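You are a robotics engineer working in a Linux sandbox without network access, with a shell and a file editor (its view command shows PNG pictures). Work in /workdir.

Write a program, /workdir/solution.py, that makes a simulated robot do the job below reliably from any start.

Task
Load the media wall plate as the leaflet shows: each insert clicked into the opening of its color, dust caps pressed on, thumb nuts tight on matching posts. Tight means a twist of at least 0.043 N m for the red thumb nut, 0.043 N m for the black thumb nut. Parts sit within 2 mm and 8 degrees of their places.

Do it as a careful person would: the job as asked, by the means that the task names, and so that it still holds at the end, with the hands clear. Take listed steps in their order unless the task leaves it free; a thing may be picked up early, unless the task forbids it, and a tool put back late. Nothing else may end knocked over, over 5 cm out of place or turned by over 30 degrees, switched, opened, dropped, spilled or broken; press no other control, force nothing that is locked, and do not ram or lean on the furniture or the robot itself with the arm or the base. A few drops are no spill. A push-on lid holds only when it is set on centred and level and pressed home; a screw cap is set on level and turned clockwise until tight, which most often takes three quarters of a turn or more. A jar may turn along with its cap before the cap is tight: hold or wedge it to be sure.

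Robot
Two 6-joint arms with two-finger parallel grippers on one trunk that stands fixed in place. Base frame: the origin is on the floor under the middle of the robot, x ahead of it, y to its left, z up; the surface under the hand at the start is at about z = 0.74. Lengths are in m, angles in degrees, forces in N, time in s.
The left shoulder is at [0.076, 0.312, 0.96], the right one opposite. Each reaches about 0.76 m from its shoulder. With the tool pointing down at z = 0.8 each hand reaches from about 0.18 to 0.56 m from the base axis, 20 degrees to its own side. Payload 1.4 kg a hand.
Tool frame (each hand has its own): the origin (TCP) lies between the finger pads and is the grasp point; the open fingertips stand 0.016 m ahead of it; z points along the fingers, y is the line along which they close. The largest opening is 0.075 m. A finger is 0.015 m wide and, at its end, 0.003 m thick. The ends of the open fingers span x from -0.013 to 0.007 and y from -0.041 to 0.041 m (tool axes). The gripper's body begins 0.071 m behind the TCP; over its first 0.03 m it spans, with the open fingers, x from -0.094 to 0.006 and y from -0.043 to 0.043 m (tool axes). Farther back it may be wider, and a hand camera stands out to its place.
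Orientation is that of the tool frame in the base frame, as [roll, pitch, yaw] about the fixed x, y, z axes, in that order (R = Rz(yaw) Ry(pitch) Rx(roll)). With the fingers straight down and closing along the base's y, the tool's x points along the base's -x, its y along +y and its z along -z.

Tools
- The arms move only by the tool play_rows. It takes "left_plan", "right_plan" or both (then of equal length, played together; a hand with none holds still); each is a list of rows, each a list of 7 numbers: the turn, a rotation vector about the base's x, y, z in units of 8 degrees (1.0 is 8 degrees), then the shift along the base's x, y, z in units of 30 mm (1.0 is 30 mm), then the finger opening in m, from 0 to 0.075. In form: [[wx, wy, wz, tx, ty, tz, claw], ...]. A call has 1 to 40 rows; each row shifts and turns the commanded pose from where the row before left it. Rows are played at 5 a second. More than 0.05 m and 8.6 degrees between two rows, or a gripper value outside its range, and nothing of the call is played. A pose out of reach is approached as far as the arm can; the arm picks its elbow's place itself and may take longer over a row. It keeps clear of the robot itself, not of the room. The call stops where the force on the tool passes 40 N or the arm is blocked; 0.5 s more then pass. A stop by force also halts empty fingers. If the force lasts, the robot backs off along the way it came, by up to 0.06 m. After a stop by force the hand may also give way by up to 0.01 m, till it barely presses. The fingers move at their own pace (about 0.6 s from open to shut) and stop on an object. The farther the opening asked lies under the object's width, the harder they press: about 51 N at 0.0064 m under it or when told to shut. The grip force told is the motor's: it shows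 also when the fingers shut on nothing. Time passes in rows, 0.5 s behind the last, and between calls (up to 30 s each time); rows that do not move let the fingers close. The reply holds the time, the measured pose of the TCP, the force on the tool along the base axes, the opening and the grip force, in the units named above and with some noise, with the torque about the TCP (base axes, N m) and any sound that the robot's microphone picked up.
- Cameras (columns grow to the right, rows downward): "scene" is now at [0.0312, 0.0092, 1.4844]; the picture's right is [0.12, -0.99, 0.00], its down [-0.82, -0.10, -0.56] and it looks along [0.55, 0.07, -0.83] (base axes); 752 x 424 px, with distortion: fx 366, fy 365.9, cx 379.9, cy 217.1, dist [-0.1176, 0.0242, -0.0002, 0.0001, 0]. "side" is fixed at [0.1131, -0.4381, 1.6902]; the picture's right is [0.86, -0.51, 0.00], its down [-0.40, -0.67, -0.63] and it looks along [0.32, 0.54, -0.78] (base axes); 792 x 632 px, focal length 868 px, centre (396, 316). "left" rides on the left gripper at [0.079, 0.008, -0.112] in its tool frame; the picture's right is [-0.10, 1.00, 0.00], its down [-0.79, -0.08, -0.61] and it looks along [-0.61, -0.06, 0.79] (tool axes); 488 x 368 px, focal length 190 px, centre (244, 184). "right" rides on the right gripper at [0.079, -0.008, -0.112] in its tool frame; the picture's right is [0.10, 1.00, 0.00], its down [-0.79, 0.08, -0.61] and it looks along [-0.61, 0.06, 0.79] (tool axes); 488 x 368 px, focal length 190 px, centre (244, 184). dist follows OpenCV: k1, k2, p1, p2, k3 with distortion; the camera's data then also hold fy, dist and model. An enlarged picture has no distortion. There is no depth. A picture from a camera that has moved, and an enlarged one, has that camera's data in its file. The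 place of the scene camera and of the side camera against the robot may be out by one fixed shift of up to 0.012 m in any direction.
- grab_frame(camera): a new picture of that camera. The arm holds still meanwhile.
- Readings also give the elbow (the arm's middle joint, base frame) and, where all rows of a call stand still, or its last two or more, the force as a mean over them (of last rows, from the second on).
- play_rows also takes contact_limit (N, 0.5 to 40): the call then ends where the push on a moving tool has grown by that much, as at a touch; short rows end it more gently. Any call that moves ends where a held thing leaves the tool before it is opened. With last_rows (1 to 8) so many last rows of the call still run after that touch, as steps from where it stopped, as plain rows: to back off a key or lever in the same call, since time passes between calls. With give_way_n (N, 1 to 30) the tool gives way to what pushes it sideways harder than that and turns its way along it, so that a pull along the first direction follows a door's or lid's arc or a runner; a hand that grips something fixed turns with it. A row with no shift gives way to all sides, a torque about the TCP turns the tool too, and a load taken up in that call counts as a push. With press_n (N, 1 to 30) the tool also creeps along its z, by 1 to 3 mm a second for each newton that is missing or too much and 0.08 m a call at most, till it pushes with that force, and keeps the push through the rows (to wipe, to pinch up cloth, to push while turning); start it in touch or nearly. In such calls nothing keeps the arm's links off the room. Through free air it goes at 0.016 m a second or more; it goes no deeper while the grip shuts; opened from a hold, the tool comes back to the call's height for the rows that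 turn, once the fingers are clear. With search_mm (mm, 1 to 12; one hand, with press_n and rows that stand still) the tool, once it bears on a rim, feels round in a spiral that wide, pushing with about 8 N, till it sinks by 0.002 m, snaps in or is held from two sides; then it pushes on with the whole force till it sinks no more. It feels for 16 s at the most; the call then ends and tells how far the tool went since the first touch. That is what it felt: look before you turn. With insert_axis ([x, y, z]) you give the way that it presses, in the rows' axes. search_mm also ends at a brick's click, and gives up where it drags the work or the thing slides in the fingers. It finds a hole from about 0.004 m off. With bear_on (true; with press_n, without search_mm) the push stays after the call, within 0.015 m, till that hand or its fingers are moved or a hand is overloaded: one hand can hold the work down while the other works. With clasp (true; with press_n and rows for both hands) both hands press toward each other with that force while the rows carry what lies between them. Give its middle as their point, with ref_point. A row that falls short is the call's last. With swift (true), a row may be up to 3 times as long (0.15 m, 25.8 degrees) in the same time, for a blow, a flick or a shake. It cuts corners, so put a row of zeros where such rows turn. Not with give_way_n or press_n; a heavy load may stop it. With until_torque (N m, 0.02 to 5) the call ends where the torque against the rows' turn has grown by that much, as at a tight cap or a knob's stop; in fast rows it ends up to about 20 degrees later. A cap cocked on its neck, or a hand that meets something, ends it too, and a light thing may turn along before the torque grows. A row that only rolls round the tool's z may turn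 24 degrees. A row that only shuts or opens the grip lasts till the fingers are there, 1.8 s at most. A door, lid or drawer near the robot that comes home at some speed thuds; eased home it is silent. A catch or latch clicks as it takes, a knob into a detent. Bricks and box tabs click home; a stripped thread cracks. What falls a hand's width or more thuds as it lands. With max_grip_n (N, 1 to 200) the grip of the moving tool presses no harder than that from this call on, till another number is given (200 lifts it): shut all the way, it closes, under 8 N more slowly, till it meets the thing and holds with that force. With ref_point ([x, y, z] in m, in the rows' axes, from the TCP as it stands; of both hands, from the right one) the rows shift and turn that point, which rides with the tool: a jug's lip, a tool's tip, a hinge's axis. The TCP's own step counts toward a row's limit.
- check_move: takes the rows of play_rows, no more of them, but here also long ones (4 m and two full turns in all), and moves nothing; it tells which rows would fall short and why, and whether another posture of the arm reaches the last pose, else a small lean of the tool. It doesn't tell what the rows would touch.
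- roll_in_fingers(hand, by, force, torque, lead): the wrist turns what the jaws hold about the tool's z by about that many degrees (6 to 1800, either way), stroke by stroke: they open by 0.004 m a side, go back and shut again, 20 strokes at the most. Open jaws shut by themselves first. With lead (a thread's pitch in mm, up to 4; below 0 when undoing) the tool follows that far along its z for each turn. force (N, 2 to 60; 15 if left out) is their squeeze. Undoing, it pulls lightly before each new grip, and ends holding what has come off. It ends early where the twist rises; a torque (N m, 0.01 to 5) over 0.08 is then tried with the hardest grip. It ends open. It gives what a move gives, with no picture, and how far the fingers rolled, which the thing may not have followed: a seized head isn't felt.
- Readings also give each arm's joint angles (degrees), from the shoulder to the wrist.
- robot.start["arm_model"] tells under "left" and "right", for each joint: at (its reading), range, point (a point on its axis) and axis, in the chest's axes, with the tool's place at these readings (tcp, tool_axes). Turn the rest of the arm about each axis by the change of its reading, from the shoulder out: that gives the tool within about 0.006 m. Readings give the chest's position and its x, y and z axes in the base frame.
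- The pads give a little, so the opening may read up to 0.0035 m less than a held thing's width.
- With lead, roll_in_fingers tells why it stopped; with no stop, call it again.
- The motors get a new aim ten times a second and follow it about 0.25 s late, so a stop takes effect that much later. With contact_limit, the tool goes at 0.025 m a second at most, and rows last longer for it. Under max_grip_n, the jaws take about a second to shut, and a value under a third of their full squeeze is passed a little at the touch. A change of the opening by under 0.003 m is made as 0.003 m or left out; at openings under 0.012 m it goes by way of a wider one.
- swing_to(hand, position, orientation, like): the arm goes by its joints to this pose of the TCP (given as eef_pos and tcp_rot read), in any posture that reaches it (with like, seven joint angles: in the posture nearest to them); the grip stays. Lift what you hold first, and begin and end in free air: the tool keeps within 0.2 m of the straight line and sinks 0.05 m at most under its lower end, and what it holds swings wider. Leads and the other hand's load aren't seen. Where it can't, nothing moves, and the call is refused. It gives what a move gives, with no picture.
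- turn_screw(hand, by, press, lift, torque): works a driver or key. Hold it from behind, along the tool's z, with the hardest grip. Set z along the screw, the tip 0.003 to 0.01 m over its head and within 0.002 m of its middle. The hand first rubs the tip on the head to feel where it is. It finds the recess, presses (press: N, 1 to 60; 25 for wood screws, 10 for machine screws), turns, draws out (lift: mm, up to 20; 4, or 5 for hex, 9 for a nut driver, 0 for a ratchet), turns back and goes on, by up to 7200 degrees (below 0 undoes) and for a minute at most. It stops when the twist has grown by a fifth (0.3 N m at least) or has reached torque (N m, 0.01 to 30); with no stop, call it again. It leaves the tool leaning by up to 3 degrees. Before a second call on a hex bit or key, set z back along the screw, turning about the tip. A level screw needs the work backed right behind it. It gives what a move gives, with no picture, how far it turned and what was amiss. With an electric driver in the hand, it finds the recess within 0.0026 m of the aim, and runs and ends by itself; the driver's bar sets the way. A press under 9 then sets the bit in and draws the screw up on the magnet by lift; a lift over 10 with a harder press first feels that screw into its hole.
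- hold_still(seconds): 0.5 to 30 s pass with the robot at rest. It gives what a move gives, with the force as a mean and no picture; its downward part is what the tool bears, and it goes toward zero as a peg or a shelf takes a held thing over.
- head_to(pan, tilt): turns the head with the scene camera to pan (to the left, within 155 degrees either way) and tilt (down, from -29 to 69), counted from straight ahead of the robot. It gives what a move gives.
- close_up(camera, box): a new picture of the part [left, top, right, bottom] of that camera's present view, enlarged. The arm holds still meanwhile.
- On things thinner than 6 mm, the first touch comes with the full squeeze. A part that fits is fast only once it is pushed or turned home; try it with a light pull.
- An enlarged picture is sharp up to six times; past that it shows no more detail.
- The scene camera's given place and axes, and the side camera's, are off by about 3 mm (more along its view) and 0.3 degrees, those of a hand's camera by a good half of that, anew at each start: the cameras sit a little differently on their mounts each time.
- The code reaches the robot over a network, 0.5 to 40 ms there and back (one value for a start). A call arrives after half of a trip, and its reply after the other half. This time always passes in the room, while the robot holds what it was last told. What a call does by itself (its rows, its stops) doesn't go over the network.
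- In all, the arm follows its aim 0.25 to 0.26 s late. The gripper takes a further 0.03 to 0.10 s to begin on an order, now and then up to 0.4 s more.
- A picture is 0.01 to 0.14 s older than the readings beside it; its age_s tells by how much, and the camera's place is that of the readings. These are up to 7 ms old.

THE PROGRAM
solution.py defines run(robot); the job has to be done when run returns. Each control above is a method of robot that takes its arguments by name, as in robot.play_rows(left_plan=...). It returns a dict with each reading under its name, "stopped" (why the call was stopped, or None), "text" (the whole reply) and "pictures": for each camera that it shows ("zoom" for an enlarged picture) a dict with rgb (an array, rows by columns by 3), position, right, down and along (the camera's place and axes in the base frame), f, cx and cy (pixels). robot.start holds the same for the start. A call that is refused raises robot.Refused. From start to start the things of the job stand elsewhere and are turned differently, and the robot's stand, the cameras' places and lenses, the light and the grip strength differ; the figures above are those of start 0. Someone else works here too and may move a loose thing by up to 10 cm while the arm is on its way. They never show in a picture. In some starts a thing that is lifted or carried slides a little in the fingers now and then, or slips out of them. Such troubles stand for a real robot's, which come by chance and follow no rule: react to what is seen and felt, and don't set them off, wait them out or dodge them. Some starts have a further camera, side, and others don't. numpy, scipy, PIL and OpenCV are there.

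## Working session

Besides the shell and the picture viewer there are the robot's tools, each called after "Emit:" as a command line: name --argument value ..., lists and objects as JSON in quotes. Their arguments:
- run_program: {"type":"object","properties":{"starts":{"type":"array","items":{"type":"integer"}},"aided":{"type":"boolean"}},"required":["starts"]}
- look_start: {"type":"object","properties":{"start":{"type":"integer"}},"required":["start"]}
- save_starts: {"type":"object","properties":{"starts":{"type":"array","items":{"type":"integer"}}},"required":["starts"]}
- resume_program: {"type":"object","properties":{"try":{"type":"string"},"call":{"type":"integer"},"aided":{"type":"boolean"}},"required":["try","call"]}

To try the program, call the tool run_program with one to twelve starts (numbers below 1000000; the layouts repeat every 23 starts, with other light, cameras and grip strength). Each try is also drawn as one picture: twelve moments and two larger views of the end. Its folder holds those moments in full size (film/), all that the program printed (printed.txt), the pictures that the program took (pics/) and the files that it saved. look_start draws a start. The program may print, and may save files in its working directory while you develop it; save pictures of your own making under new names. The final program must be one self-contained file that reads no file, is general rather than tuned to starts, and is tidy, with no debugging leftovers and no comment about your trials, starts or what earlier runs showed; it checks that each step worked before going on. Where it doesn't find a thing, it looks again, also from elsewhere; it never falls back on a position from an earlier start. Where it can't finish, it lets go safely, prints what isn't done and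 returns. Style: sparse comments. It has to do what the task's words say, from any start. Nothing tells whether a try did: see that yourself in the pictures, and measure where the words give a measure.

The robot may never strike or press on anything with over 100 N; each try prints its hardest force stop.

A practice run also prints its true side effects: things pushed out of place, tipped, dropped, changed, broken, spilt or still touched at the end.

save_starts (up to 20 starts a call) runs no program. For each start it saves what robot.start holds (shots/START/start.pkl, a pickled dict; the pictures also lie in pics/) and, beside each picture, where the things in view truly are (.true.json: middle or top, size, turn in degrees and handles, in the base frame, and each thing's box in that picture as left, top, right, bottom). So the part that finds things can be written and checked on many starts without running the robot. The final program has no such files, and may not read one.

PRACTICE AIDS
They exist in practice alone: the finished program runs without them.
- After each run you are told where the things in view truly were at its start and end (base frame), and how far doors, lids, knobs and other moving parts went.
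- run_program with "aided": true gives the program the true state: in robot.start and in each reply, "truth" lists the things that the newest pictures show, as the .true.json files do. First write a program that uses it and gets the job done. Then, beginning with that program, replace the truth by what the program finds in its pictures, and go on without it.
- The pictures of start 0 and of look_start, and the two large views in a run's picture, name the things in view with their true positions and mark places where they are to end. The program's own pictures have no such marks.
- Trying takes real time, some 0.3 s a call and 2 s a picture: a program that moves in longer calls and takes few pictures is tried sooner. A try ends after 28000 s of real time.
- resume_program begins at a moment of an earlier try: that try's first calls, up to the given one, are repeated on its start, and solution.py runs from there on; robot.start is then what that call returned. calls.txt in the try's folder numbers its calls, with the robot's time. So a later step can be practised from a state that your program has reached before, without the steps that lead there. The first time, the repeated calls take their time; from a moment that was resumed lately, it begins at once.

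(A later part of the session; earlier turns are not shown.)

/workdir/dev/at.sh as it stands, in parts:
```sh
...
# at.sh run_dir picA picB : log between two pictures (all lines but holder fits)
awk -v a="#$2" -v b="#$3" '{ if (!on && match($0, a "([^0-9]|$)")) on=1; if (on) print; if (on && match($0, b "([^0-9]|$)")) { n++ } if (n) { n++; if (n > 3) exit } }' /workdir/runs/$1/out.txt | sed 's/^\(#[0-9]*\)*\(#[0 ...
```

```bash
cd /workdir && cat src/d_vision.py dev/dbg.py
```

```text
# ---------------------------------------------------------------- vision

# Hue and its spread (degrees), then the ranges of saturation and brightness of faces that look sideways and up.
PAINTS = {
    'red': (4, 10, (0.45, 1, 0.14, 2), (0.45, 1, 0.4, 2)),
    'orange': (22, 5, (0.62, 1, 0.25, 2), (0.5, 1, 0.4, 2)),
    'blue': (222, 12, (0.28, 1, 0.15, 0.55), (0.4, 1, 0.3, 0.72)),
    'brass': (40, 12, (0.45, 1, 0.15, 2), (0.3, 1, 0.3, 2)),
    'white': (0, 360, (0, 0.2, 0.24, 2), (0, 0.06, 0.74, 2)),
    'grey': (0, 360, (0, 0.2, 0.2, 0.45), (0, 0.09, 0.42, 0.73)),
    'black': (0, 360, (0, 0.4, 0, 0.16), (0, 0.06, 0.17, 0.43)),
    'hole': (0, 360, (0, 1, 0, 0.12), (0, 1, 0, 0.2)),
}


def within(value, low, high, soft):
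    return np.exp(-(np.maximum(np.maximum(low - value, value - high), 0) / soft) ** 2)


def likeness(rgb, paint, lit=True):
    """How well white-balanced colours pass for this paint, from 0 to 1."""
    hue, spread, *ranges = PAINTS[paint]
    h, s, v = cv2.split(cv2.cvtColor(rgb.astype(np.float32), cv2.COLOR_RGB2HSV))
    doubt = 0.008 / (v + 0.02)
    return (within(np.abs((h - hue + 180) % 360 - 180), 0, spread / 2, spread / 2 + 40 * doubt / (s + 0.05))
            * within(s, *ranges[int(lit)][:2], 0.035 + 0.1 * s + doubt) * within(v, *ranges[int(lit)][2:], 0.03 + 0.07 * v))


def camera_of(picture):
    u, _, v = np.linalg.svd(np.c_[picture['right'], picture['down'], picture['along']])
    return pose(u @ v, picture['position'])


class View:
    """A picture without distortion, with the camera's pose in the frame in which things are fitted."""

    def __init__(self, picture, camera, white=(255, 255, 255), shaded=False):
        self.rgb, self.camera, self.white, self.shaded = picture['rgb'], camera, np.float32(white), shaded
        self.f, self.centre = picture['f'], np.array([picture['cx'], picture['cy']]) - 0.5
        self.size = np.array(self.rgb.shape[1::-1])
        soft = cv2.GaussianBlur(np.sqrt(self.rgb.astype(np.float32) + 4), (0, 0), 1.0)
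        grey = soft.mean(2, keepdims=True)
        soft = grey + 1.6 * (soft - grey)
        self.gx, self.gy = (cv2.Sobel(soft, cv2.CV_32F, i, 1 - i, ksize=3) / 8 for i in (1, 0))
        self.grain = float(np.median(np.sqrt((self.gx ** 2 + self.gy ** 2).mean(2))))
        self.maps = {}

    @property
    def eye(self):
        return self.camera[:3, 3]

    def project(self, points):
        p = apply(inv(self.camera), points)
        return self.centre + self.f * p[..., :2] / np.maximum(p[..., 2:], 1e-3)

    def ray(self, uv):
        d = (np.asarray(uv, float) - self.centre) / self.f
        return np.concatenate([d, np.ones_like(d[..., :1])], -1) @ self.camera[:3, :3].T

    def on_level(self, uv, z):
        d = self.ray(uv)
        return self.eye + d * (z - self.eye[2]) / np.minimum(d[..., 2:], -1e-3)

    def scale(self, point):
        """Pixels to the metre at this point."""
        return self.f / max(apply(inv(self.camera), point)[2], 0.02)

    def inside(self, uv, border=3):
        return ((uv > border) & (uv < self.size - 1 - border)).all(-1)

    def grid(self, shrink):
        return np.stack(np.meshgrid(*(np.arange(0, n, shrink) for n in self.size)), -1)

    def crop(self, point, width, scale):
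        """The part of the picture about a point, with so many pixels to the metre at most."""
        half, uv = width / 2 * self.scale(point), np.clip(self.project(point), 8, self.size - 8)
        low, high = np.maximum(uv - half, 0).astype(int), np.minimum(uv + half, self.size).astype(int)
        k = min(1.0, scale / self.scale(point))
        rgb = cv2.resize(self.rgb[low[1]:high[1], low[0]:high[0]], None, fx=k, fy=k, interpolation=cv2.INTER_AREA)
        cx, cy = (self.centre + 0.5 - low) * k
        return View({'rgb': rgb, 'f': self.f * k, 'cx': cx, 'cy': cy}, self.camera, self.white, self.shaded)

    def colour(self, points):
        u, v = np.clip(np.round(self.project(points)), 0, self.size - 1).astype(int).T
        return np.median(self.rgb[v, u], axis=0)

    def painted(self, paint, lit=True):
        if (paint, lit) not in self.maps:
            rgb = self.rgb / self.white
            rgb = cv2.GaussianBlur(np.where(self.rgb > 248, rgb.max(2, keepdims=True), rgb), (0, 0), 1.0)
            self.maps[paint, lit] = np.max([likeness(gain * rgb, paint, lit) for gain in (1, 1.5, 2.2, 3.2)[:1 + self.shaded * (2 + lit)]], axis=0)
        return self.maps[paint, lit]

    def corners(self, mask, blur):
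        """How much sharp edges of several directions gather about each pixel."""
        square = (self.gx ** 2 + self.gy ** 2).mean(2)
        weight = mask * square / (square ** 2 + 0.4 ** 4)
        xx, xy, yy = (cv2.GaussianBlur(np.float32(weight * (a * b).mean(2)), (0, 0), blur)
                      for a, b in ((self.gx, self.gx), (self.gx, self.gy), (self.gy, self.gy)))
        return np.sqrt(np.maximum((xx + yy) / 2 - np.hypot((xx - yy) / 2, xy), 0))

    def covered(self, outlines, grow=1):
        """Mask of the pixels within these outlines."""
        mask = np.zeros(self.rgb.shape[:2], np.uint8)
        for points in outlines:
            if apply(inv(self.camera), points)[:, 2].min() > 0.02:
                cv2.fillConvexPoly(mask, cv2.convexHull(np.round(self.project(points)).astype(np.int32)), 1)
        return cv2.dilate(mask, np.ones((2 * grow + 1,) * 2, np.uint8)) > 0

    def traced(self, placed):
        """Mask of the pixels on the edges of these models."""
        mask = np.zeros(self.rgb.shape[:2], np.uint8)
        for model, T in placed:
            _, uv, normal = self.outline(model, T)
            along = normal[:, ::-1] * [1, -1] * 0.6 * model.step * self.scale(T[:3, 3])
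            cv2.polylines(mask, np.round(np.stack([uv - along, uv + along], 1)).astype(np.int32), False, 1, 2)
        return mask > 0

    def outline(self, model, T, others=(), crop=True):
        """The model's edge samples in view: their numbers, pixels and normals."""
        i = model.edges_seen(apply(inv(T), self.eye))
        points = apply(T, model.at[i])
        uv = self.project(points)
        way = self.project(points + 1e-4 * model.way[i] @ T[:3, :3].T) - uv
        length = np.linalg.norm(way, axis=1)
        depth = apply(inv(self.camera), points)[:, 2]
        keep = (depth > 0.02) & (length * depth > 0.15e-4 * self.f) & in_sight(points, self.eye, others)
        if crop:
            keep &= self.inside(uv)
        return i[keep], uv[keep], way[keep, ::-1] * [1, -1] / length[keep, None]

    def surface(self, model, T, others=()):
        """The model's face samples in view: their pixels, paints, whether they face up, and their areas (mm²)."""
        i, facing = model.spots_seen(apply(inv(T), self.eye))
        points = apply(T, model.spot[i])
        keep = in_sight(points, self.eye, others)
        i, area = i[keep], facing[keep] * (1000 * model.spacing) ** 2
        return self.project(points[keep]), model.spot_paint[i], model.spot_normal[i] @ T[2, :3] > 0.75, area

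    def contrast(self, uv, normal, offsets):
        """How much the picture looks like an edge at these offsets across each sample, from 0 to 1, and the slope."""
        along = normal[:, ::-1] * [1, -1]
        gx = gy = 0
        for t in (-2, 0, 2):
            at = ((uv + t * along)[:, None] + offsets[None, :, None] * normal[:, None]).astype(np.float32)
            gx = gx + cv2.remap(self.gx, at, None, cv2.INTER_LINEAR) / 3
            gy = gy + cv2.remap(self.gy, at, None, cv2.INTER_LINEAR) / 3
        n = normal[:, None, None]
        across = ((gx * n[..., 0] + gy * n[..., 1]) ** 2).mean(2)
        aside = ((gx * n[..., 1] - gy * n[..., 0]) ** 2).mean(2)
        clean = np.maximum(across - 3 * aside, 0)
        return clean / (clean + (0.07 + 1.5 * self.grain) ** 2 + 3 * aside), np.sqrt(across)

    def crests(self, uv, normal, reach):
        offsets = np.arange(-reach - 1, reach + 2.0)
        worth, slope = self.contrast(uv, normal, offsets)
        a, b, c = slope[:, :-2], slope[:, 1:-1], slope[:, 2:]
        near = cv2.dilate(slope, np.ones((1, 7), np.uint8))[:, 1:-1]
        worth = np.where((b >= a) & (b > c), worth[:, 1:-1] * np.minimum(1, 2.5 * b / (near + 1e-6)) ** 2, 0)
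        return offsets[1:-1] + 0.5 * (a - c) / np.minimum(a - 2 * b + c, -1e-6) * (worth > 0), worth

    def matches(self, model, T, others=(), slack=1.0, taken=None):
        """For each edge sample in view, how well the picture bears it out."""
        i, uv, normal = self.outline(model, T, others)
        if len(i) < 8:
            return np.zeros(0)
        place, worth = self.crests(uv, normal, int(2 * slack + 1))
        found = (worth * np.exp(-0.5 * (place / slack) ** 2)).max(1)
        return found if taken is None else np.where(taken[tuple(np.round(uv[:, ::-1]).astype(int).T)], np.minimum(found, 0.25), found)

    def agreement(self, model, T, others=(), slack=1.0):
        found = self.matches(model, T, others, slack)
        return float(found.sum() / max(len(found), 25))

    def evidence(self, model, T, others, taken):
        """The weight of the edges and colours that speak for this pose, less those against it."""
        uv, paint, lit, area = self.surface(model, T, others)
        total, inside = 0.0, self.inside(uv, 0)
        u, v = np.round(uv[inside]).astype(int).T
        for key in set(zip(paint, lit)):
            mine = ((paint == key[0]) & (lit == key[1]))[inside]
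            total += area[inside][mine] @ self.vote(key, taken)[v[mine], u[mine]]
        return total + (self.matches(model, T, others, max(1.0, self.scale(T[:3, 3]) / 3500), taken) - 0.25).sum()

    def vote(self, key, taken):
        like = self.painted(*key)
        return np.where(taken, np.minimum(like - 0.7, 0), like - 0.6) * (0.4 if key[1] else 0.25)

    def pulls(self, model, T, others, width):
        """For each edge sample, how a turn and a shift of the model move it, and the edges found across it."""
        i, uv, normal = self.outline(model, T, others)
        if len(i) < 12:
            return None
        M = inv(self.camera) @ T
        p = apply(M, model.at[i])
        pull = np.c_[normal, -(normal * p[:, :2]).sum(1) / p[:, 2]] * (self.f / p[:, 2:]) @ M[:3, :3]
        return np.c_[np.cross(model.at[i], pull), pull], *self.crests(uv, normal, width)

    def coarse(self, shrink):
        """Maps of the edges that run in each of eight directions."""
        if shrink not in self.maps:
            layers = []
            for a in np.arange(8) * np.pi / 8:
                across = ((self.gx * np.cos(a) + self.gy * np.sin(a)) ** 2).mean(2)
                aside = ((self.gx * np.sin(a) - self.gy * np.cos(a)) ** 2).mean(2)
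                clean = np.maximum(across - 4 * aside, 0).astype(np.float32)
                edge = np.sqrt(clean / (clean + np.float32(0.15 + 2 * self.grain) ** 2))
                edge = cv2.dilate(cv2.blur(edge, (3, 3)), np.ones((shrink | 1,) * 2, np.uint8))
                layers.append(cv2.GaussianBlur(edge, (0, 0), 0.6 * shrink)[::shrink, ::shrink])
            self.maps[shrink] = np.array(layers) - 0.6 * np.mean(layers, axis=0)
        return self.maps[shrink]

    def edge_terms(self, model, T, others=(), most=140):
        """A template of the model's edges: layer, pixel and weight of each term."""
        _, uv, normal = self.outline(model, T, others, crop=False)
        seen = np.flatnonzero(self.inside(uv, -20))
        pick = seen[np.linspace(0, len(seen) - 1, min(most, len(seen))).astype(int)]
        bins = np.round(np.arctan2(normal[pick, 1], normal[pick, 0]) * 8 / np.pi).astype(int) % 8
        return bins, uv[pick], np.full(len(pick), len(seen) / max(len(pick), 1))

    def swung(self, T, point, shift):
        """The pose turned about the camera so that the point moves by this shift in the picture."""
        a, b = unit(point - self.eye), unit(self.ray(self.project(point) + shift))
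        return pose(rot(np.cross(a, b), between(a, b)), self.eye) @ pose(None, -self.eye) @ T


class Slider:
    """Finds the shift at which a template gathers the most from a stack of maps."""

    def __init__(self, layers, shrink, reach, drag=0.0):
        self.shrink, self.r = shrink, int(np.ceil(reach / shrink))
        square = np.linspace(-1, 1, 2 * self.r + 1) ** 2
        self.worth = 1 - drag * (square + square[:, None])
        padded = np.pad(np.float32(layers), ((0, 0), *[(2 * self.r + 1,) * 2] * 2))
        self.windows = np.lib.stride_tricks.sliding_window_view(padded, (2 * self.r + 1,) * 2, (1, 2))

    def best(self, layer, uv, weight):
        u, v = np.clip(np.round(uv / self.shrink).astype(int) + self.r + 1, 0, np.array(self.windows.shape[2:0:-1]) - 1).T
        total = np.tensordot(np.float32(weight), self.windows[layer, v, u], 1) * self.worth
        row, column = np.unravel_index(total.argmax(), total.shape)
        return float(total.max()), (np.array([column, row]) - self.r) * self.shrink


def spread_of(turn, shift):
    return np.diag(np.r_[np.radians(np.ones(3) * turn), np.ones(3) * shift / 1000] ** 2)


def fit(views, model, T, spread, others=(), reach=8, about=None):
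    """Pull the model onto the edges. spread is the covariance of its turn and shift from the expected pose."""
    about = T if about is None else about
    axes = np.kron(np.eye(2), about[:3, :3])
    prior = axes.T @ np.linalg.inv(spread) @ axes
    for width in [w for w in (24, 16, 10, 6, 4) if w <= reach] + [3, 2]:
        found = [p for p in (view.pulls(model, T, others, width) for view in views) if p]
        off, step = inv(about) @ T, np.zeros(6)
        off = np.r_[rotvec(off[:3, :3]), off[:3, 3]]
        for sigma in np.maximum(np.array([0.6, 0.45, 0.35, 0.3]) * width, 0.7):
            A, b = prior.copy(), -prior @ off
            for J, place, worth in found:
                w = worth * np.exp(-0.5 * ((place - (J @ step)[:, None]) / sigma) ** 2)
                total = w.sum(1)
                weight = total / (total + 0.25) / max(sigma, 1.0) ** 2 * min(1.0, 40 / len(J))
                A += J.T @ (J * weight[:, None])
                b += J.T @ (weight * (w * place).sum(1) / (total + 1e-9))
            step = np.linalg.solve(A, b)
        T = T @ twist(step)
    return T


def locate(view, model, T, reach, spread, others=(), turns=(0,), scales=(1,)):
    """Find a thing whose picture is out by up to reach pixels. Gives how well it agrees, and its pose."""
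    middle, slider, found = T[:3, 3], Slider(view.coarse(4), 4, reach, 0.1), []
    for turn, scale in itertools.product(turns, scales):
        H = pose(rot(middle - view.eye, turn) @ T[:3, :3], view.eye + (middle - view.eye) * scale)
        terms = view.edge_terms(model, H, others)
        total, shift = slider.best(*terms)
        found.append((total / max(terms[2].sum(), 1), view.swung(H, H[:3, 3], shift)))
    fits = []
    for _, H in sorted(found, key=lambda f: -f[0])[:3]:
        for width in (16, 4):
            H = fit([view], model, H, spread, others, width)
        fits.append((view.agreement(model, H, others), H))
    return max(fits, key=lambda f: f[0])


def zoom(robot, name, lens, camera, point, width):
    """An enlarged picture that is about this wide at the point."""
    p = apply(inv(camera), point)
    size = np.array(lens['rgb'].shape[1::-1], float)
    x = p[:2] / max(p[2], 0.02)
    if lens.get('dist') is not None:
        x = x * (1 + lens['dist'][0] * (x @ x) + lens['dist'][1] * (x @ x) ** 2)
    half = size / 2 * np.clip(width * lens['f'] / max(p[2], 0.02) / size[0], 1 / 6, 1)
    middle = np.clip(np.array([lens['cx'], lens['cy']]) + lens['f'] * x, half, size - half)
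    area = [int(round(v)) for v in (*(middle - half), *(middle + half))]
    return robot.close_up(camera=name, box=area)['pictures']['zoom']

import pickle, time, traceback
np.set_printoptions(precision=1, suppress=True, linewidth=220)
OUT = open('out.txt', 'w'); COUNT = [0]; SHOTS = []
def say(*a): print(*a, file=OUT, flush=True)
def show(view, items, name, others=()):
    im = np.ascontiguousarray(view.rgb[..., ::-1]).copy()
    for model, T in items:
        for p in view.outline(model, T, others)[1]: cv2.circle(im, tuple(np.round(p * 8).astype(int)), 5, (0, 255, 0), -1, cv2.LINE_AA, 3)
    COUNT[0] += 1; cv2.putText(im, str(COUNT[0]), (3, 22), 0, 0.8, (0, 255, 255), 2); cv2.imwrite(f'v{COUNT[0]:03d}_{name}.jpg', im); OUT.write(f'#{COUNT[0]}')
    pickle.dump((cv2.imencode('.png', view.rgb)[1], view.f, view.centre, view.camera, view.white, [T for _, T in items], [T for _, T in others]), open(f'v{COUNT[0]:03d}.pkl', 'wb'))
def extra(r):
    return [l[:150] for l in r['text'].split('\n') if l and not l.startswith(('left', 'right', 'chest', 'head', 't:', 'truth', 'stops so far')) and not (l.startswith('played') and 'stop' not in l and 'short' not in l)]
def desc(T):
    R = T[:3, :3]; yaw = np.degrees(np.arctan2(-R[0, 1], R[1, 1])); d = rot(Z, -yaw) @ R[:, 2]
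    return '%d/%d/%d' % (round(yaw), round(np.degrees(np.arctan2(d[0], -d[2]))), round(np.degrees(np.arcsin(R[2, 1]))))
TRUTH = {}
def fresh_truth(job, camera='scene'):
    if 'truth' not in job.robot.start and not TRUTH.get('on'): return []
    return job.robot.grab_frame(camera=camera).get('truth', [])
def versus_truth(job, part, T, truth=None):
    ts = [t for t in (truth if truth is not None else TRUTH.get('last', [])) if t['name'] == part.name]
    if not ts or 'shift' not in TRUTH: return ''
    c = part.middle(T) - TRUTH['shift']; t = min(ts, key=lambda t: np.linalg.norm(c - t['centre']))
    return 'err %s tilt %.0f/%.0f' % (1000 * (c - t['centre']), between(T[:3, 2], Z), t['tilt'])
def truth_of(job, part):
    ts = [t for t in TRUTH.get('last', []) if t['name'] == part.name]
    if not ts or 'shift' not in TRUTH: return ''
    c = part.middle(job.world.seat(part)) - TRUTH['shift']; t = min(ts, key=lambda t: np.linalg.norm(c - t['centre']))
    return 'true %s tilt %.0f' % (1000 * (t['centre'] - c) @ job.world.holder[:3, :3], t['tilt'])
def log_survey(job):
    w = job.world; truth = fresh_truth(job); hs = [t for t in truth if 'holder' in t['name']]
    if hs: TRUTH['shift'] = w.holder[:3, 3] - [*hs[0]['centre'][:2], .78]
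    say('survey holder', 1000 * w.holder[:3, 3], 'boards', *[1000 * b[:2, 3] for b in w.boards], 'leaflet', w.leaflet is not None)
    for p in w.parts:
        e = '' if p.pose is None else versus_truth(job, p, p.pose, truth)
        if not p.seated and (p.pose is None or COUNT[0] == 0): say('    ', p.name, p.pose is not None and ('%s tilt %.0f' % (np.round(1000 * p.middle()), between(p.pose[:3, 2], Z)), e))
ONLY = None
def skip(job, part): return ONLY is not None and job.world.parts.index(part) not in ONLY
_zoom = zoom
def zoom(robot, *a):
    class Spy:
        def close_up(self, **k):
            r = robot.close_up(**k)
            if 'truth' in r: TRUTH['last'] = r['truth']
            return r
    return _zoom(Spy(), *a)
_run = run
def run(robot):
    t0 = time.time()
    try: _run(robot)
    except Exception: say(traceback.format_exc()); print(traceback.format_exc()[-300:])
    say('END', 'real %.0f' % (time.time() - t0), 'cpu %.0f' % time.process_time())
```

```bash
cd /workdir && cat src/f_world.py src/g_plan.py; cat dev/e13.py; cat dev/edit.py
```

```text
# ---------------------------------------------------------------- what lies where

LEVELS = (TABLE, TABLE + 0.009, BOARD_TOP, RACK_TOP, PLATE_TOP)
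UPRIGHT, UPSIDE_DOWN, ON_X, ON_Y = np.eye(3), rot(X, 180), rot(Y, -90), rot(X, 90)


def best_view(views, point):
    return max(views, key=lambda v: min(*v.project(point), *(v.size - v.project(point))))


class Part:
    """A loose part. home gives the thing that it goes on and its seat there."""

    def __init__(self, kind, paint, model, home):
        self.kind, self.paint, self.model, self.home = kind, paint, model, home
        self.name = kind if kind == 'dust cap' else f'{paint} {kind}'
        self.is_nut, self.is_cap = kind == 'thumb nut', kind == 'dust cap'
        self.is_insert = not (self.is_nut or self.is_cap)
        self.has_rods = any(s.paint == 'brass' for s in model.solids)
        self.rests = [ON_X] + [ON_Y] * (not self.is_nut) + [UPRIGHT, UPSIDE_DOWN] * (not self.has_rods)
        # Its heights over the seat where it meets the rim, and where it stops without force.
        self.rim, self.catch = (0.012, 0.006) if self.is_nut else (0.008, 0.002) if self.is_cap else (0.009, 0.001)
        self.spins = np.array([pose(rot(Z, a)) for a in range(0, 360, 15 if self.is_nut else 180)])
        self.pose, self.seated, self.last_seen, self.not_at = None, False, None, []

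    def grips(self):
        """The ways to hold the part: the line of closing, the point between the pads, and that point in the tool frame."""
        waist = self.model.middle if self.is_cap else Z * (0.011 if self.paint == 'grey' else 0.008)
        sides = [(axis, waist, PAD + 0.0015 * Z * self.is_cap) for axis in ((X,) if self.is_nut else (X, Y))]
        return sides + [(axis, self.model.middle, PAD - [0.0005, 0, 0.0015]) for axis in (Z, -Z) if self.is_insert]

    def middle(self, T=None):
        return apply(self.pose if T is None else T, self.model.middle)

    def resting(self, R, x, y, level):
        """The pose in which the part's middle is over x, y and its lowest point on the level."""
        x, y = np.array([x, y]) - (R @ self.model.middle)[:2]
        return pose(R, (x, y, level - (self.model.points @ R[2]).min()))

    def turns(self, rest, step=15):
        span = 360 if abs(rest[2, 2]) < 0.5 else step if self.is_nut else 180
        return [rot(Z, yaw) @ rest for yaw in range(0, span, step)]


def leaflet_parts():
    """The parts in the order of the leaflet's steps, within a step the far row first."""
    kinds = (('data jack', 'blue', jack_model('blue')), ('data jack', 'orange', jack_model('orange')),
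             ('coax coupler', 'white', coax_model()), ('video coupler', 'grey', coupler_model()),
             ('speaker post', 'red', post_model('red')), ('speaker post', 'black', post_model('black')))
    inserts = {c: Part(kind, c, model, (None, pose(None, np.r_[OPENINGS[c], 0] / 1000))) for kind, c, model in kinds}
    top = pose(None, (0, 0, 0.014))
    caps = [Part('dust cap', 'white', cap_model(), (inserts[c], top)) for c in ('blue', 'orange')]
    return [*inserts.values(), *caps, *(Part('thumb nut', c, nut_model(c), (inserts[c], top)) for c in ('red', 'black'))]


class World:
    def __init__(self):
        self.holder_model, self.board_model, self.leaflet_model = holder_model(), board_model(), leaflet_model()
        self.holder, self.boards, self.leaflet, self.parts = None, [], None, leaflet_parts()

    def fixtures(self):
        placed = [(self.holder_model, self.holder), (self.leaflet_model, self.leaflet), *((self.board_model, T) for T in self.boards)]
        return [(model, T) for model, T in placed if T is not None]

    def loose(self, but=None):
        return [(p.model, p.pose) for p in self.parts if p is not but and p.pose is not None]

    def others(self, but=None):
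        return self.fixtures() + self.loose(but)

    def seat(self, part):
        base, place = part.home
        return (self.holder if base is None else self.seat(base)) @ place

    def started(self, part):
        """Whether the part stands in its seat, if not yet home."""
        off = inv(self.seat(part)) @ part.pose
        return bool(np.linalg.norm(off[:2, 3]) < 0.003 and abs(off[2, 3]) < part.rim - 0.002 and between(off[:3, 2], Z) < 10)

    def move_holder(self, T):
        self.holder = T
        for part in self.parts:
            part.pose = self.seat(part) if part.seated else part.pose

    def scan(self, view, model, z, xs, count):
        """The best places in the overview for a large thing whose long side faces the robot."""
        slider, found, fits = Slider(view.coarse(2), 2, 0.085 * view.scale((0.5, 0, z))), [], []
        for x, y, yaw in itertools.product(xs, np.arange(-0.42, 0.5, 0.15), range(-130, -49, 5)):
            T = pose(rot(Z, yaw), (x, y, z))
            layer, uv, weight = view.edge_terms(model, T)
            total, shift = slider.best(layer, uv, weight)
            found.append((total / len(model.at), pose(T[:3, :3], view.on_level(view.project(T[:3, 3]) + shift, z))))
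        for _, T in sorted(found, key=lambda f: -f[0]):
            if len(fits) < count + 2 and all(np.linalg.norm(T[:3, 3] - H[:3, 3]) > 0.02 for _, H in fits):
                for width in (6, 4):
                    T = fit([view], model, T, spread_of((0.1, 0.1, 4), np.array([8, 8, 0.5])), (), width)
                fits.append((view.agreement(model, T), T))
        chosen = []
        for score, T in sorted(fits, key=lambda f: -f[0]):
            if score > 0.33 and all(np.linalg.norm(T[:3, 3] - H[:3, 3]) > 0.1 for H in chosen):
                chosen.append(T)
        return chosen[:count]

    def white(self, view, holder):
        """What a white top face looks like in this view, judged by the plate."""
        points = [(x, y, 0) for x in (-0.068, -0.023, 0.023, 0.068) for y in (-0.02, 0, 0.02)]
        label = np.array([(x, np.sign(OPENINGS['grey'][1]) * 0.0386, 0) for x in (-0.006, 0, 0.006)])
        return np.float32(np.maximum(view.colour(apply(holder, points)) / [0.84, 0.81, 0.72], view.colour(apply(holder, label)) / [0.73, 0.76, 0.78]))

    def settled(self, part, T):
        """The pose set down on the top face that is just under it, and level where it nearly is."""
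        if any(np.linalg.norm(part.middle(T) - part.middle(S)) < 0.008 and between(T[:3, 2], Z) < 20 for S in self.sockets(part)):
            return T
        R, low = T[:3, :3], apply(T, part.model.points)[:, 2].min()
        if part.is_nut:
            R = R @ rot(Z, np.degrees(np.arctan2(R[2, 1], R[2, 0]))) if abs(R[2, 2]) < 0.99 else R
        up = R[:, np.abs(R[2]).argmax()] * np.sign(R[2, np.abs(R[2]).argmax()])
        if between(up, Z) < 6:
            R = rot(np.cross(up, Z), between(up, Z)) @ R
        for level in (TABLE, BOARD_TOP):
            if abs(low - level) < 0.004:
                return part.resting(R, *part.middle(T)[:2], level)
        return pose(R, T[:3, 3])

    def is_top(self, points):
        """Which of these points lie on a free top face."""
        below, above = (clearance(points + [0, 0, dz], self.fixtures()) for dz in (-0.002, 0.002))
        return ((below < 0.001) | (points[..., 2] < TABLE + 0.001)) & (above > 0)

    def taken(self, view, part):
        """The pixels that other things account for."""
        marks = [apply(T, o) for model, T in self.fixtures() for o in model.outlines]
        solids = self.loose(part) + [(self.leaflet_model, self.leaflet)] * (self.leaflet is not None)
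        mask = view.covered(marks + [apply(T, s.points) for model, T in solids for s in model.solids])
        if part.paint in ('black', 'grey'):
            plate, *rest = (apply(self.holder, s.points) for s in self.holder_model.solids)
            mask |= view.covered(rest) & ~view.covered([plate])
        return mask | view.traced(self.fixtures())

    def sockets(self, part):
        """The places made for the part: the racks' pockets and its own seat."""
        pockets = [T @ pose(None, (x, 0.033, 0.024)) for T in self.boards for x in (-0.05, 0, 0.05)] if part.is_insert else []
        ready = part.home[0] is None or part.home[0].seated
        return pockets + [shifted(self.seat(part), [0, 0, dz]) for dz in (0, 0.006) if ready]

    def blobs(self, view, part, count):
        """Where corners and colour hint at the part: points above the table, each with a rank."""
        mm = view.scale(view.on_level(view.size / 2, TABLE)) / 1000
        free = ~self.taken(view, part)
        like = cv2.GaussianBlur(view.painted(part.paint) * free, (0, 0), 4 * mm)
        rank = view.corners(free, 4.5 * mm) * np.sqrt(np.minimum(like, 0.35))
        rank[view.covered([apply(self.holder, self.holder_model.points)])] *= 0.5
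        v, u = np.nonzero((rank == cv2.dilate(rank, np.ones((int(22 * mm) | 1,) * 2, np.uint8))) & (rank > 0.01))
        points = view.on_level(np.c_[u, v], TABLE + 0.018)
        homes = np.array([T[:3, 3] for T in self.boards + [self.holder]] + [part.last_seen] * (part.last_seen is not None))
        away = np.linalg.norm(points[:, None] - homes, axis=2).min(1)
        rank = rank[v, u] * within(away, 0, 0.14, 0.15) * view.inside(np.c_[u, v], 6 * mm)
        return [(rank[i], points[i]) for i in np.argsort(-rank)[:count]]

    def guesses(self, view, part, point):
        """Ways in which the part may rest about this point's line of sight: kind of rest, turn, place and level."""
        ring = np.array([[np.cos(a), np.sin(a), 0] for a in np.arange(16) * np.pi / 8])
        for level in LEVELS:
            x, y, _ = view.on_level(view.project(point), level + 0.01)
            if self.is_top(np.array([x, y, level]) + np.vstack([0.004 * ring, 0.014 * ring])).any():
                leans = [np.eye(3)]
                ledge = self.is_top(np.array([x, y, BOARD_TOP]) + 0.02 * ring)
                if level == TABLE and 0 < ledge.sum() < 12:
                    leans.append(rot(np.cross(ring[ledge].sum(0), Z), 20 if part.is_insert else 35))
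                for (i, lean), (j, rest) in itertools.product(enumerate(leans), enumerate(part.rests)):
                    for R in part.turns(rest):
                        yield (i, j, level), lean @ R, (x, y), level

    def can_rest(self, part, T, level, leaning, slack):
        gap = clearance(apply(T, part.model.at[::3]), self.others(part)).min()
        under = np.array([*part.middle(T)[:2], level]) + slack * np.array([X, Y, -X, -Y])
        return gap > -slack and (gap < slack if leaning else self.is_top(under).any())

    def recognise(self, view, part, point, blind=(), reach=0.014, slack=0.003):
        """The poses that best explain the picture about this point, each with its evidence, the best first."""
        model, others = part.model, self.others(part) + list(blind)
        small, fine = view.crop(point, 0.11, 1700), view.crop(point, 0.11, 4500)
        top = small.on_level(small.grid(2), TABLE + 0.021)
        seen = in_sight(top.reshape(-1, 3), view.eye, [o for o in self.fixtures() + list(blind)]).reshape(top.shape[:2])
        keys, taken = [(paint, lit) for paint in sorted(set(model.spot_paint)) for lit in (False, True)], self.taken(small, part)
        votes = np.array([cv2.blur(np.float32(small.vote(key, taken)), (2, 2))[::2, ::2] for key in keys])
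        layers = np.concatenate([(small.coarse(2) - 0.15) * ~taken[::2, ::2], votes])
        sliders, kinds = [Slider(layers * mask, 2, reach * small.scale(point)) for mask in (seen, 1)], {}
        for kind, R, place, level in self.guesses(view, part, point):
            T = part.resting(R, *place, level)
            uv, paint, lit, area = small.surface(model, T)
            faces = 8 + 2 * np.searchsorted([k[0] for k in keys[::2]], paint) + lit, uv, area
            total, shift = sliders[level > BOARD_TOP].best(*map(np.concatenate, zip(small.edge_terms(model, T, most=90), faces)))
            middle = small.on_level(small.project(part.middle(T)) + shift, part.middle(T)[2])
            kinds.setdefault(kind, []).append((total, shifted(T, middle - part.middle(T)), kind))
        starts = []
        for found in kinds.values():
            found.sort(key=lambda f: -f[0])
            starts += itertools.islice((f for f in found[:8] if self.can_rest(part, f[1], f[2][2], f[2][0], slack + 0.002)), 2)
        starts = [(T, *kind[::2]) for _, T, kind in sorted(starts, key=lambda f: -f[0])[:8]]
        starts += [(T, False, None) for T in self.sockets(part) if np.linalg.norm(fine.project(part.middle(T)) - fine.project(point)) < 0.02 * fine.scale(point)]
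        results, taken = [], self.taken(fine, part)
        for T, leaning, level in starts:
            spread = spread_of((8, 8, 10) if leaning else (1.5, 1.5, 10), np.array([4, 4, 300 * slack])) if level else spread_of(3, 400 * slack)
            T = fit([fine], model, fit([small], model, T, spread, others, 4), spread, others, 4, T)
            if level is None or self.can_rest(part, T, level, leaning, slack):
                results.append((fine.evidence(model, T, others, taken) - 8 * leaning - 15 * (level not in (None, TABLE, BOARD_TOP)), T))
        return sorted(results, key=lambda r: -r[0])

    def in_socket(self, views, part, blind=()):
        others, found = self.others(part) + list(blind), [(0, None)]
        for T in self.sockets(part):
            view = best_view(views, part.middle(T)).crop(part.middle(T), 0.07, 4500)
            T = fit([view], part.model, T, spread_of(2, 1.2), others, 4)
            found.append((view.evidence(part.model, T, others, self.taken(view, part)), T))
        return max(found, key=lambda f: f[0])

    def search(self, views, part, blind=()):
        """The evidence and pose of the best candidate for the part in these views."""
        found, tried = [self.in_socket(views, part, blind)], []
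        for _, point in sorted((blob for view in views for blob in self.blobs(view, part, 8)), key=lambda b: -b[0]):
            if len(tried) < 8 and max(f[0] for f in found) < 80 and all(np.linalg.norm(point - p) > 0.012 for p in tried + part.not_at):
                tried.append(point)
                found += self.recognise(best_view(views, point), part, point, blind)[:1]
        return max(found, key=lambda f: f[0])

    def find_parts(self, views, parts):
        """Place these parts afresh; those that stand out best come first and account for their pixels."""
        for part in parts:
            part.pose = None
        for part in parts:
            evidence, T = self.in_socket(views, part)
            part.pose = T if evidence > 35 else None
        for part in sorted(parts, key=lambda p: (p.paint == 'grey', not p.is_insert, not p.has_rods)):
            if part.pose is None:
                evidence, T = self.search(views, part)
                part.pose = self.settled(part, T) if evidence > 18 else None


# ---------------------------------------------------------------- planning

NEVER = 1e6
LEANS = {0: 0.0, -1: 0.1, 1: 0.1, -2: 0.4, 2: 0.4}
SPOTS = [(x, y) for x in (0.39, 0.32) for y in (0, -0.1, 0.1, -0.2, 0.2, -0.3, 0.3)]
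LONGEST_LEVER = 0.08
Grasp = collections.namedtuple('Grasp', 'cost arm tool width spare exact')


def tool_pose(point, yaw, tilt):
    """The tool heading this way, its fingers tilted forward from straight down."""
    return pose(rot(Z, yaw) @ DOWN @ rot(Y, -tilt), point)


def lever(T):
    """How far the fingertips stand to the side of the wrist."""
    return np.linalg.norm(T[..., :2, :3] @ (PAD + [HAND_OFF, 0, HAND]), axis=-1)


def room(T, cloud, others):
    """For each tool pose, the least distance of the cloud from all things, in units of the margin that it needs."""
    points, margins = cloud
    placed = points @ T[:, :3, :3].transpose(0, 2, 1) + T[:, None, :3, 3]
    least = ((placed[..., 2] - TABLE) / margins).min(1)
    free = least > -1
    least[free] = np.minimum(least[free], (clearance(placed[free], others + [(TRUNK, np.eye(4))], 0.025) / margins).min(1))
    return least


def strain(arm, T):
    """The cost of the arm's postures in these tool poses and a little above them."""
    _, reach, joint = arm.solve(np.array([T, raised(T, 0.04)]))
    reach, joint = reach.min(0), joint.min(0)
    cost = 0.4 * np.clip(1 - reach / 0.04, 0, 1) ** 2 + 0.5 * np.clip(1 - joint / 16, 0, 1) ** 2
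    return np.where((reach > 0.008) & (joint > 4), cost, NEVER)


def crowding(free, least):
    return np.where(free > least, 0.6 / np.maximum(free, 0.5) ** 2, NEVER)


def purchase(model, G):
    """For tool poses in the model's frame: where the two fingers meet it, and the area (mm²) that they hold between them."""
    x, z = np.meshgrid(np.arange(-20, 9, 1.8), np.arange(17.7, -4, -1.8))
    depth = np.minimum(np.minimum(16.5 - z, 6.5 - x), 0.7 * (x - np.interp(-z, -FINGER[:, 0], FINGER[:, 1])))
    pad, depth = np.c_[x[depth > -1.3], 0 * x[depth > -1.3], z[depth > -1.3]] / 1000, depth[depth > -1.3]
    points = pad @ G[:, :3, :3].transpose(0, 2, 1) + G[:, None, :3, 3]
    low, high = np.ones(points.shape[:2]), -np.ones(points.shape[:2])
    for solid in model.solids:
        enter, leave = solid.pierced(points, G[:, None, :3, 1], -1, 1)
        low, high = np.where(leave > enter, np.minimum(low, enter), low), np.where(leave > enter, np.maximum(high, leave), high)
    width = high.max(1) - low.min(1)
    area = (np.exp((high - low - width[:, None]) / 0.001) * (high > low) * (depth > 1)).sum(1) * 1.8 ** 2
    return low.min(1), high.max(1), area


class Planner:
    """Finds the cheapest way to bring a part to its seat, setting it down on the table to grip it anew where needed."""

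    def __init__(self, world, arms, part):
        self.world, self.arms, self.part, self.others = world, arms, part, world.others(part)
        grips = part.grips()
        self.widths = [np.abs(axis) @ (part.model.high - part.model.low) for axis, _, _ in grips]
        self.grasps = [np.array([pose(rot(axis, a) @ np.c_[np.roll(axis, 2) * axis.sum(), axis, np.roll(axis, 1)], point) @ pose(None, -pad)
                                 for a in range(0, 360, 10)]) for axis, point, pad in grips]
        spots = sorted(SPOTS, key=lambda s: -clearance(np.array([[*s, TABLE + 0.005]]), self.others, 0.045)[0])
        spots = spots[:3] + [s for s in spots[3:] if clearance(np.array([[*s, TABLE + 0.005]]), self.others, 0.05)[0] > 0.045]
        self.stages = np.array([part.resting(R, *spot, TABLE) for spot in spots for rest in part.rests for R in part.turns(rest, 30)])
        self.to_go, self.holding = self.values()

    def costs(self, poses, grasps, width, spare=0.005, slope=0.1, fine=True, least=1.0):
        """The cost of each grasp, by arm, pose of the part, spin that leaves the part the same, and grasp."""
        T = poses[:, None, None] @ self.part.spins[:, None] @ grasps
        cost = np.full((len(self.arms), *T.shape[:3]), NEVER)
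        level = (np.abs(T[..., 2, 1]) < slope) & (T[..., 2, 2] < -0.3)
        T = T[level]
        postures = np.array([strain(arm, T) for arm in self.arms])
        reached, free = postures.min(0) < NEVER, np.zeros(len(T))
        free[reached] = room(T[reached], hand_points(round(1000 * width), round(1000 * (width + 2 * spare)), fine), self.others)
        cost[:, level] = postures + crowding(free, least) + 0.3 * np.abs(T[:, 2, 1])
        return cost

    def seat_costs(self, grasps, width, least):
        seat = self.world.seat(self.part)
        reach = lever(seat @ grasps)
        pressing = 0 if self.part.is_nut else 2 * np.minimum(reach, LONGEST_LEVER) + 0.6 * (reach > LONGEST_LEVER)
        return self.costs(seat[None], grasps, width, 0.004, 0.25, least=least)[:, 0] + pressing

    def values(self):
        """The cost still to come for the part lying in each staging pose, and for the part held in each grasp."""
        ways = list(zip(self.grasps, self.widths))
        seat = np.stack([self.seat_costs(*way, 1.0).min(1) for way in ways], 1)
        take = np.stack([self.costs(self.stages, *way, fine=False).min(2) for way in ways], 2)
        leave = np.min([np.roll(take, k, -1) + cost for k, cost in LEANS.items()], axis=0)
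        holding = seat
        for _ in range(4):
            to_go = 1 + (take + holding[:, None]).min((0, 2, 3))
            holding = np.minimum(seat, (leave + to_go[:, None, None]).min(1))
        return to_go, holding

    def doubt(self, tools, shunned):
        """What speaks against these tool poses: a part that the camera can't see, or a likeness to ones that failed."""
        eyes = tools[..., :3, :3] @ EYE + tools[..., :3, 3] + 0.03 * Z
        cost = 0.6 * ~in_sight(eyes.reshape(-1, 3), self.part.middle(), self.others).reshape(eyes.shape[:-1])
        return cost + sum(within(np.linalg.norm(tools[..., :3, :3] - T[:3, :3], axis=(-2, -1)), 0, 0.2, 0.3) for T in shunned)

    def grasp(self, shunned=()):
        """The best way to take the part squarely where it lies."""
        part, found = self.part, []
        for (spare, extra), (i, grasps) in itertools.product(((0.005, 0), (0.003, 0.4)), enumerate(self.grasps)):
            cost = self.costs(part.pose[None], grasps, self.widths[i], spare, 0.7)[:, 0] + self.holding[:, None, i]
            cost += self.doubt(part.pose @ part.spins[:, None] @ grasps, shunned) + extra
            arm, spin, a = np.unravel_index(cost.argmin(), cost.shape)
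            found.append(Grasp(cost.min(), self.arms[arm], part.spins[spin] @ grasps[a], self.widths[i], spare, True))
        best = min(found, key=lambda g: g.cost)
        return best if best.cost < NEVER else None

    def pinch(self, rng, shunned=(), count=30000):
        """Any hold that gets the part out of a tight corner."""
        part, model, spare = self.part, self.part.model, 0.003
        i = rng.integers(len(model.spot), size=count)
        y = model.spot_normal[i] + rng.normal(0, 0.2, (count, 3)) * rng.random((count, 1))
        z = np.cross(y, np.cross(-part.pose[2, :3] + rng.normal(0, 0.5, (count, 3)), y))
        R = np.stack([np.cross(y, z), y, z], -1)
        G = np.tile(np.eye(4), (count, 1, 1))
        G[:, :3, :3] = R / np.linalg.norm(R, axis=1, keepdims=True)
        G[:, :3, 3] = model.spot[i] + rng.normal(0, 0.001, (count, 3)) - G[:, :3, :3] @ PAD
        T = part.pose @ G
        G = G[(np.min([strain(arm, T) for arm in self.arms], 0) < NEVER) & (np.abs(T[:, 2, 1]) < 0.5) & (T[:, 2, 2] < -0.5)][:6000]
        low, high, area = purchase(model, G)
        G[:, :3, 3] += G[:, :3, 1] * (low + high)[:, None] / 2
        G, widths, area = G[area > 0.5], np.round(1000 * (high - low))[area > 0.5], area[area > 0.5]
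        if not len(G):
            return None
        T, free = part.pose @ G, np.zeros(len(G))
        for width in set(widths):
            free[widths == width] = room(T[widths == width], hand_points(width, width + 2000 * spare), self.others)
        cost = np.array([strain(arm, T) for arm in self.arms]) + crowding(free, -2) + 3 * np.maximum(1 - free, 0) + 4 / np.sqrt(area) + self.doubt(T, shunned) + (widths < 8)
        arm, k = np.unravel_index(cost.argmin(), cost.shape)
        self.pinched = area[k], free[k]  #dbg
        return Grasp(cost.min(), self.arms[arm], G[k], widths[k] / 1000, spare, False) if cost.min() < NEVER else None

    def destination(self, arm, held, width, may_seat):
        """Where to bring the part that sits so in the tool frame: its pose, and whether that is its seat."""
        part, n, grasp = self.part, self.arms.index(arm), inv(held)
        cost = self.seat_costs(grasp[None], width, 0.2)[n, :, 0] + NEVER * (not may_seat)
        best = cost.min() - 0.5, self.world.seat(part) @ part.spins[cost.argmin()], True
        for k, extra in LEANS.items():
            lean = pose(rot(grasp[:3, 1], 10 * k), part.model.middle) @ pose(None, -part.model.middle)
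            cost = self.costs(self.stages, (lean @ grasp)[None], width, slope=0.55, fine=False, least=-0.3)[n, ..., 0]
            cost += extra + np.minimum(self.to_go, 20)[:, None]
            stage, spin = np.unravel_index(cost.argmin(), cost.shape)
            if cost.min() < best[0]:
                T = self.stages[stage] @ part.spins[spin] @ lean
                best = cost.min(), part.resting(T[:3, :3], *part.middle(T)[:2], TABLE), False
        return best[1:] if best[0] < NEVER / 2 else None
ONLY = [0, 2, 4]
_set_in = Job.set_in
def set_in(self, arm, seat):
    place = inv(self.world.holder) @ seat
    for rep in range(5):
        say('   REP', rep, round(arm.reply['t']))
        holder, place = _set_in(self, arm, seat)
        say('   DONE', round(arm.reply['t'])); self.height_over(arm, holder, place)
        self.lift(arm, 0.035)
    if not arm.part.has_rods:
      for off in ((0, 0, 0), (0.003, 0, 0), (0, -0.003, 0), (0, 0.003, 0)):
        holder, over = self.align(arm, holder, shifted(place, off), arm.part.rim, 0.0005)
        r = self.robot.play_rows(**{arm.hand + '_plan': [[0, 0, 0, 0, 0, 0, 0.0]] * 3}, press_n=6, search_mm=5, insert_axis=[0, 0, -1])
        arm.read(r); say('   SEARCH', off, r['t'], extra(r)); arm.aim, arm.in_step = arm.q, False
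        over, holder = self.height_over(arm, holder, place)
        self.robot.play_rows(**{arm.hand + '_plan': [[0, 0, 0, 0, 0, 0.4, 0.0]] * 3}); arm.read(self.robot.hold_still(seconds=0.5))
        arm.swing(arm.joints(raised(holder @ place, 0.04) @ inv(arm.held)))
    return _set_in(self, arm, seat)
Job.set_in = set_in
def edit(p, *pairs):
    s = open(p).read()
    for a, b in pairs:
        if isinstance(a, tuple):
            i = s.index(a[0]); j = s.index(a[1], i + 1) if a[1] else len(s); s = s[:i] + b + s[j:]
        else:
            assert s.count(a) == 1, (p, a, s.count(a)); s = s.replace(a, b)
    open(p, 'w').write(s)
```

```bash
cd /workdir && cat runs/019_start*/out.txt runs/018_start*/out.txt | grep -o '> .*' | sed 's/[0-9.]\+/N/g' | sort | uniq -c | sort -rn | head -20; for s in 0 3 5 6 11 16; do echo "start $s: $(grep -E '^[a-z#].*(jack|coupler|post|cap|nut) [0-9]+$|push .* True' runs/019_start$s/out.txt | sed 's/#[0-9]*//g' | awk '{if($1=="push") printf "%s ", $2; else printf "|%s ", $1}' | sed 's/\(|[a-z]* \)\1*/\1/g')"; done; grep -n -B14 -A6 'blocked' runs/019_start5/out.txt | cut -c1-170 | head -60
```

```text
    256 > stops so far: N, the hardest at N N
     41 > heard: snap
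      7 > stopped in row N (right hand): the held thing left the tool; the commanded pose is now the measured one
      6 > stopped in row N (left hand): the held thing left the tool; the commanded pose is now the measured one
      3 > stopped in row N (right hand): the arm was blocked; the commanded pose is now the measured one
      3 > heard: snap stops so far: N, the hardest at N N
      2 > stopped in row N (right hand): the arm was blocked (hand on something outside); the commanded pose is now the measured one
      2 > stopped in row N (left hand): the arm was blocked; the commanded pose is now the measured one
      2 > stopped in row N (left hand): the arm was blocked (hand on something outside); the commanded pose is now the measured one
      1 > stops so far: N, the hardest at N N stopped in row N (left hand): the arm was blocked; the commanded pose is now the measured one
      1 > heard: snap stops so far: N, the hardest at N N stopped in row N (left hand): the force on the tool passed its limit at N N (the readings are from after the stop); the commanded pose is now the mea
      1 > heard: snap stopped in row N (left hand): the force on the tool passed its limit at N N (the readings are from after the stop); the commanded pose is now the mea
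start 0: |blue 17 |orange 17 |white 20 |grey 17 |red 20 |black |dust 20 |dust |red |black 
start 3: |blue 14 |orange 17 |white 17 |grey 20 |red 17 |black |dust |red |black 
start 5: |blue 14 |orange 14 |white 28 |grey 17 |red |black 20 |dust 17 |dust 11 |red |black 
start 6: |blue 11 |orange 14 |white |grey |red 17 |black 17 |dust 20 |dust 14 |red |black 
start 11: |blue 14 |orange 11 |white 14 |grey |red |black 20 |dust 14 |dust 14 |red |black 
start 16: |blue 20 |orange 14 |white 17 |grey |red 17 |black 28 |dust 14 |red |black 
296-#155#156   inspect [75, 0, -23, -73, -88] 75 [-2.  -0.4 -0.1  1.  -4.1 -2.4] err [ 0.4  0.1 -1.3] tilt 1/0
297-   grasp right 6/29/-1 w 16.6 spare 5 cost 0.22 exact started
298-   sight 0.54 [-0.7  0.7 -0.3 -0.4  2.2 -1.4] depth -1.1
299-#157   sight 0.61 [ 1.2 -0.1  0.7 -0.3 -0.5  0. ] depth 0.1
300-#158   sight 0.58 [ 0.7 -0.1  0.2  0.1  0.3 -0.4] depth -0.4
301-#159   gripped [-0.8  0.6  0.4  3.8 -0.3  1.8] gap 16.1 of 16.6 [ 0.1 -0.3  1.6]
302-   holder 0.55 [ 0.3 -0.2  0.2 -0.6  2.8  0.5]
303-#160   push 8 False [-1.7 -0.6 -0.1 -0.2 -0.4 -0.3] [-0.8 -0.3  7.2]
304-   push 11 False [-1.7 -0.6 -0.  -0.5 -0.2 -0.1] [1.2 0.3 7.6]
305-   push 14 False [-1.5 -0.5  0.   0.3 -0.2  0.2] [ 0.7 -0.1  8.2]
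306-   push 17 False [-1.5 -0.6 -0.  -0.3 -0.7 -0.1] [-0.6 -1.4  7.6]
307-   push 20 False [-2.4 -0.9  0.1 -0.3 -0.7 -0.3] [-2.4 -1.4  4.5]
308-   push 24 False [-2.6 -1.   0.1 -0.4 -0.5 -0.5] [-2.2 -2.2  5.7]
309-   push 28 False [-2.5 -0.9 -0.   1.5 -0.1 -0.7] [-3.5 -2.   4.5]
310:      > stopped in row 6 (right hand): the arm was blocked (hand on something outside); the commanded pose is now the measured one
311-   push 33 False [-2.1 -0.7  0.1  0.5 -0.2  0.3] [-2.8 -2.   6.6]
312-   holder 0.54 [-0.  -0.1 -0.1  0.   0.1 -0.4]
313-#161   sight 0.5 [ 0.1 -0.2  0.1  0.1  0.1  0.2] depth 0.1
314-#162   over seat [-1.8 -0.8 -0.   0.   0.3  1. ] [-2.6 -1.8  4.7] true [ 0.1 -0.1  1.5] tilt 0
315-   holder 0.54 [ 0.  -0.1  0.1  0.6 -0.4  3.1]
316-#163   sight 0.51 [0.2 0.  0.1 0.  0.  0. ] depth 0.0
```

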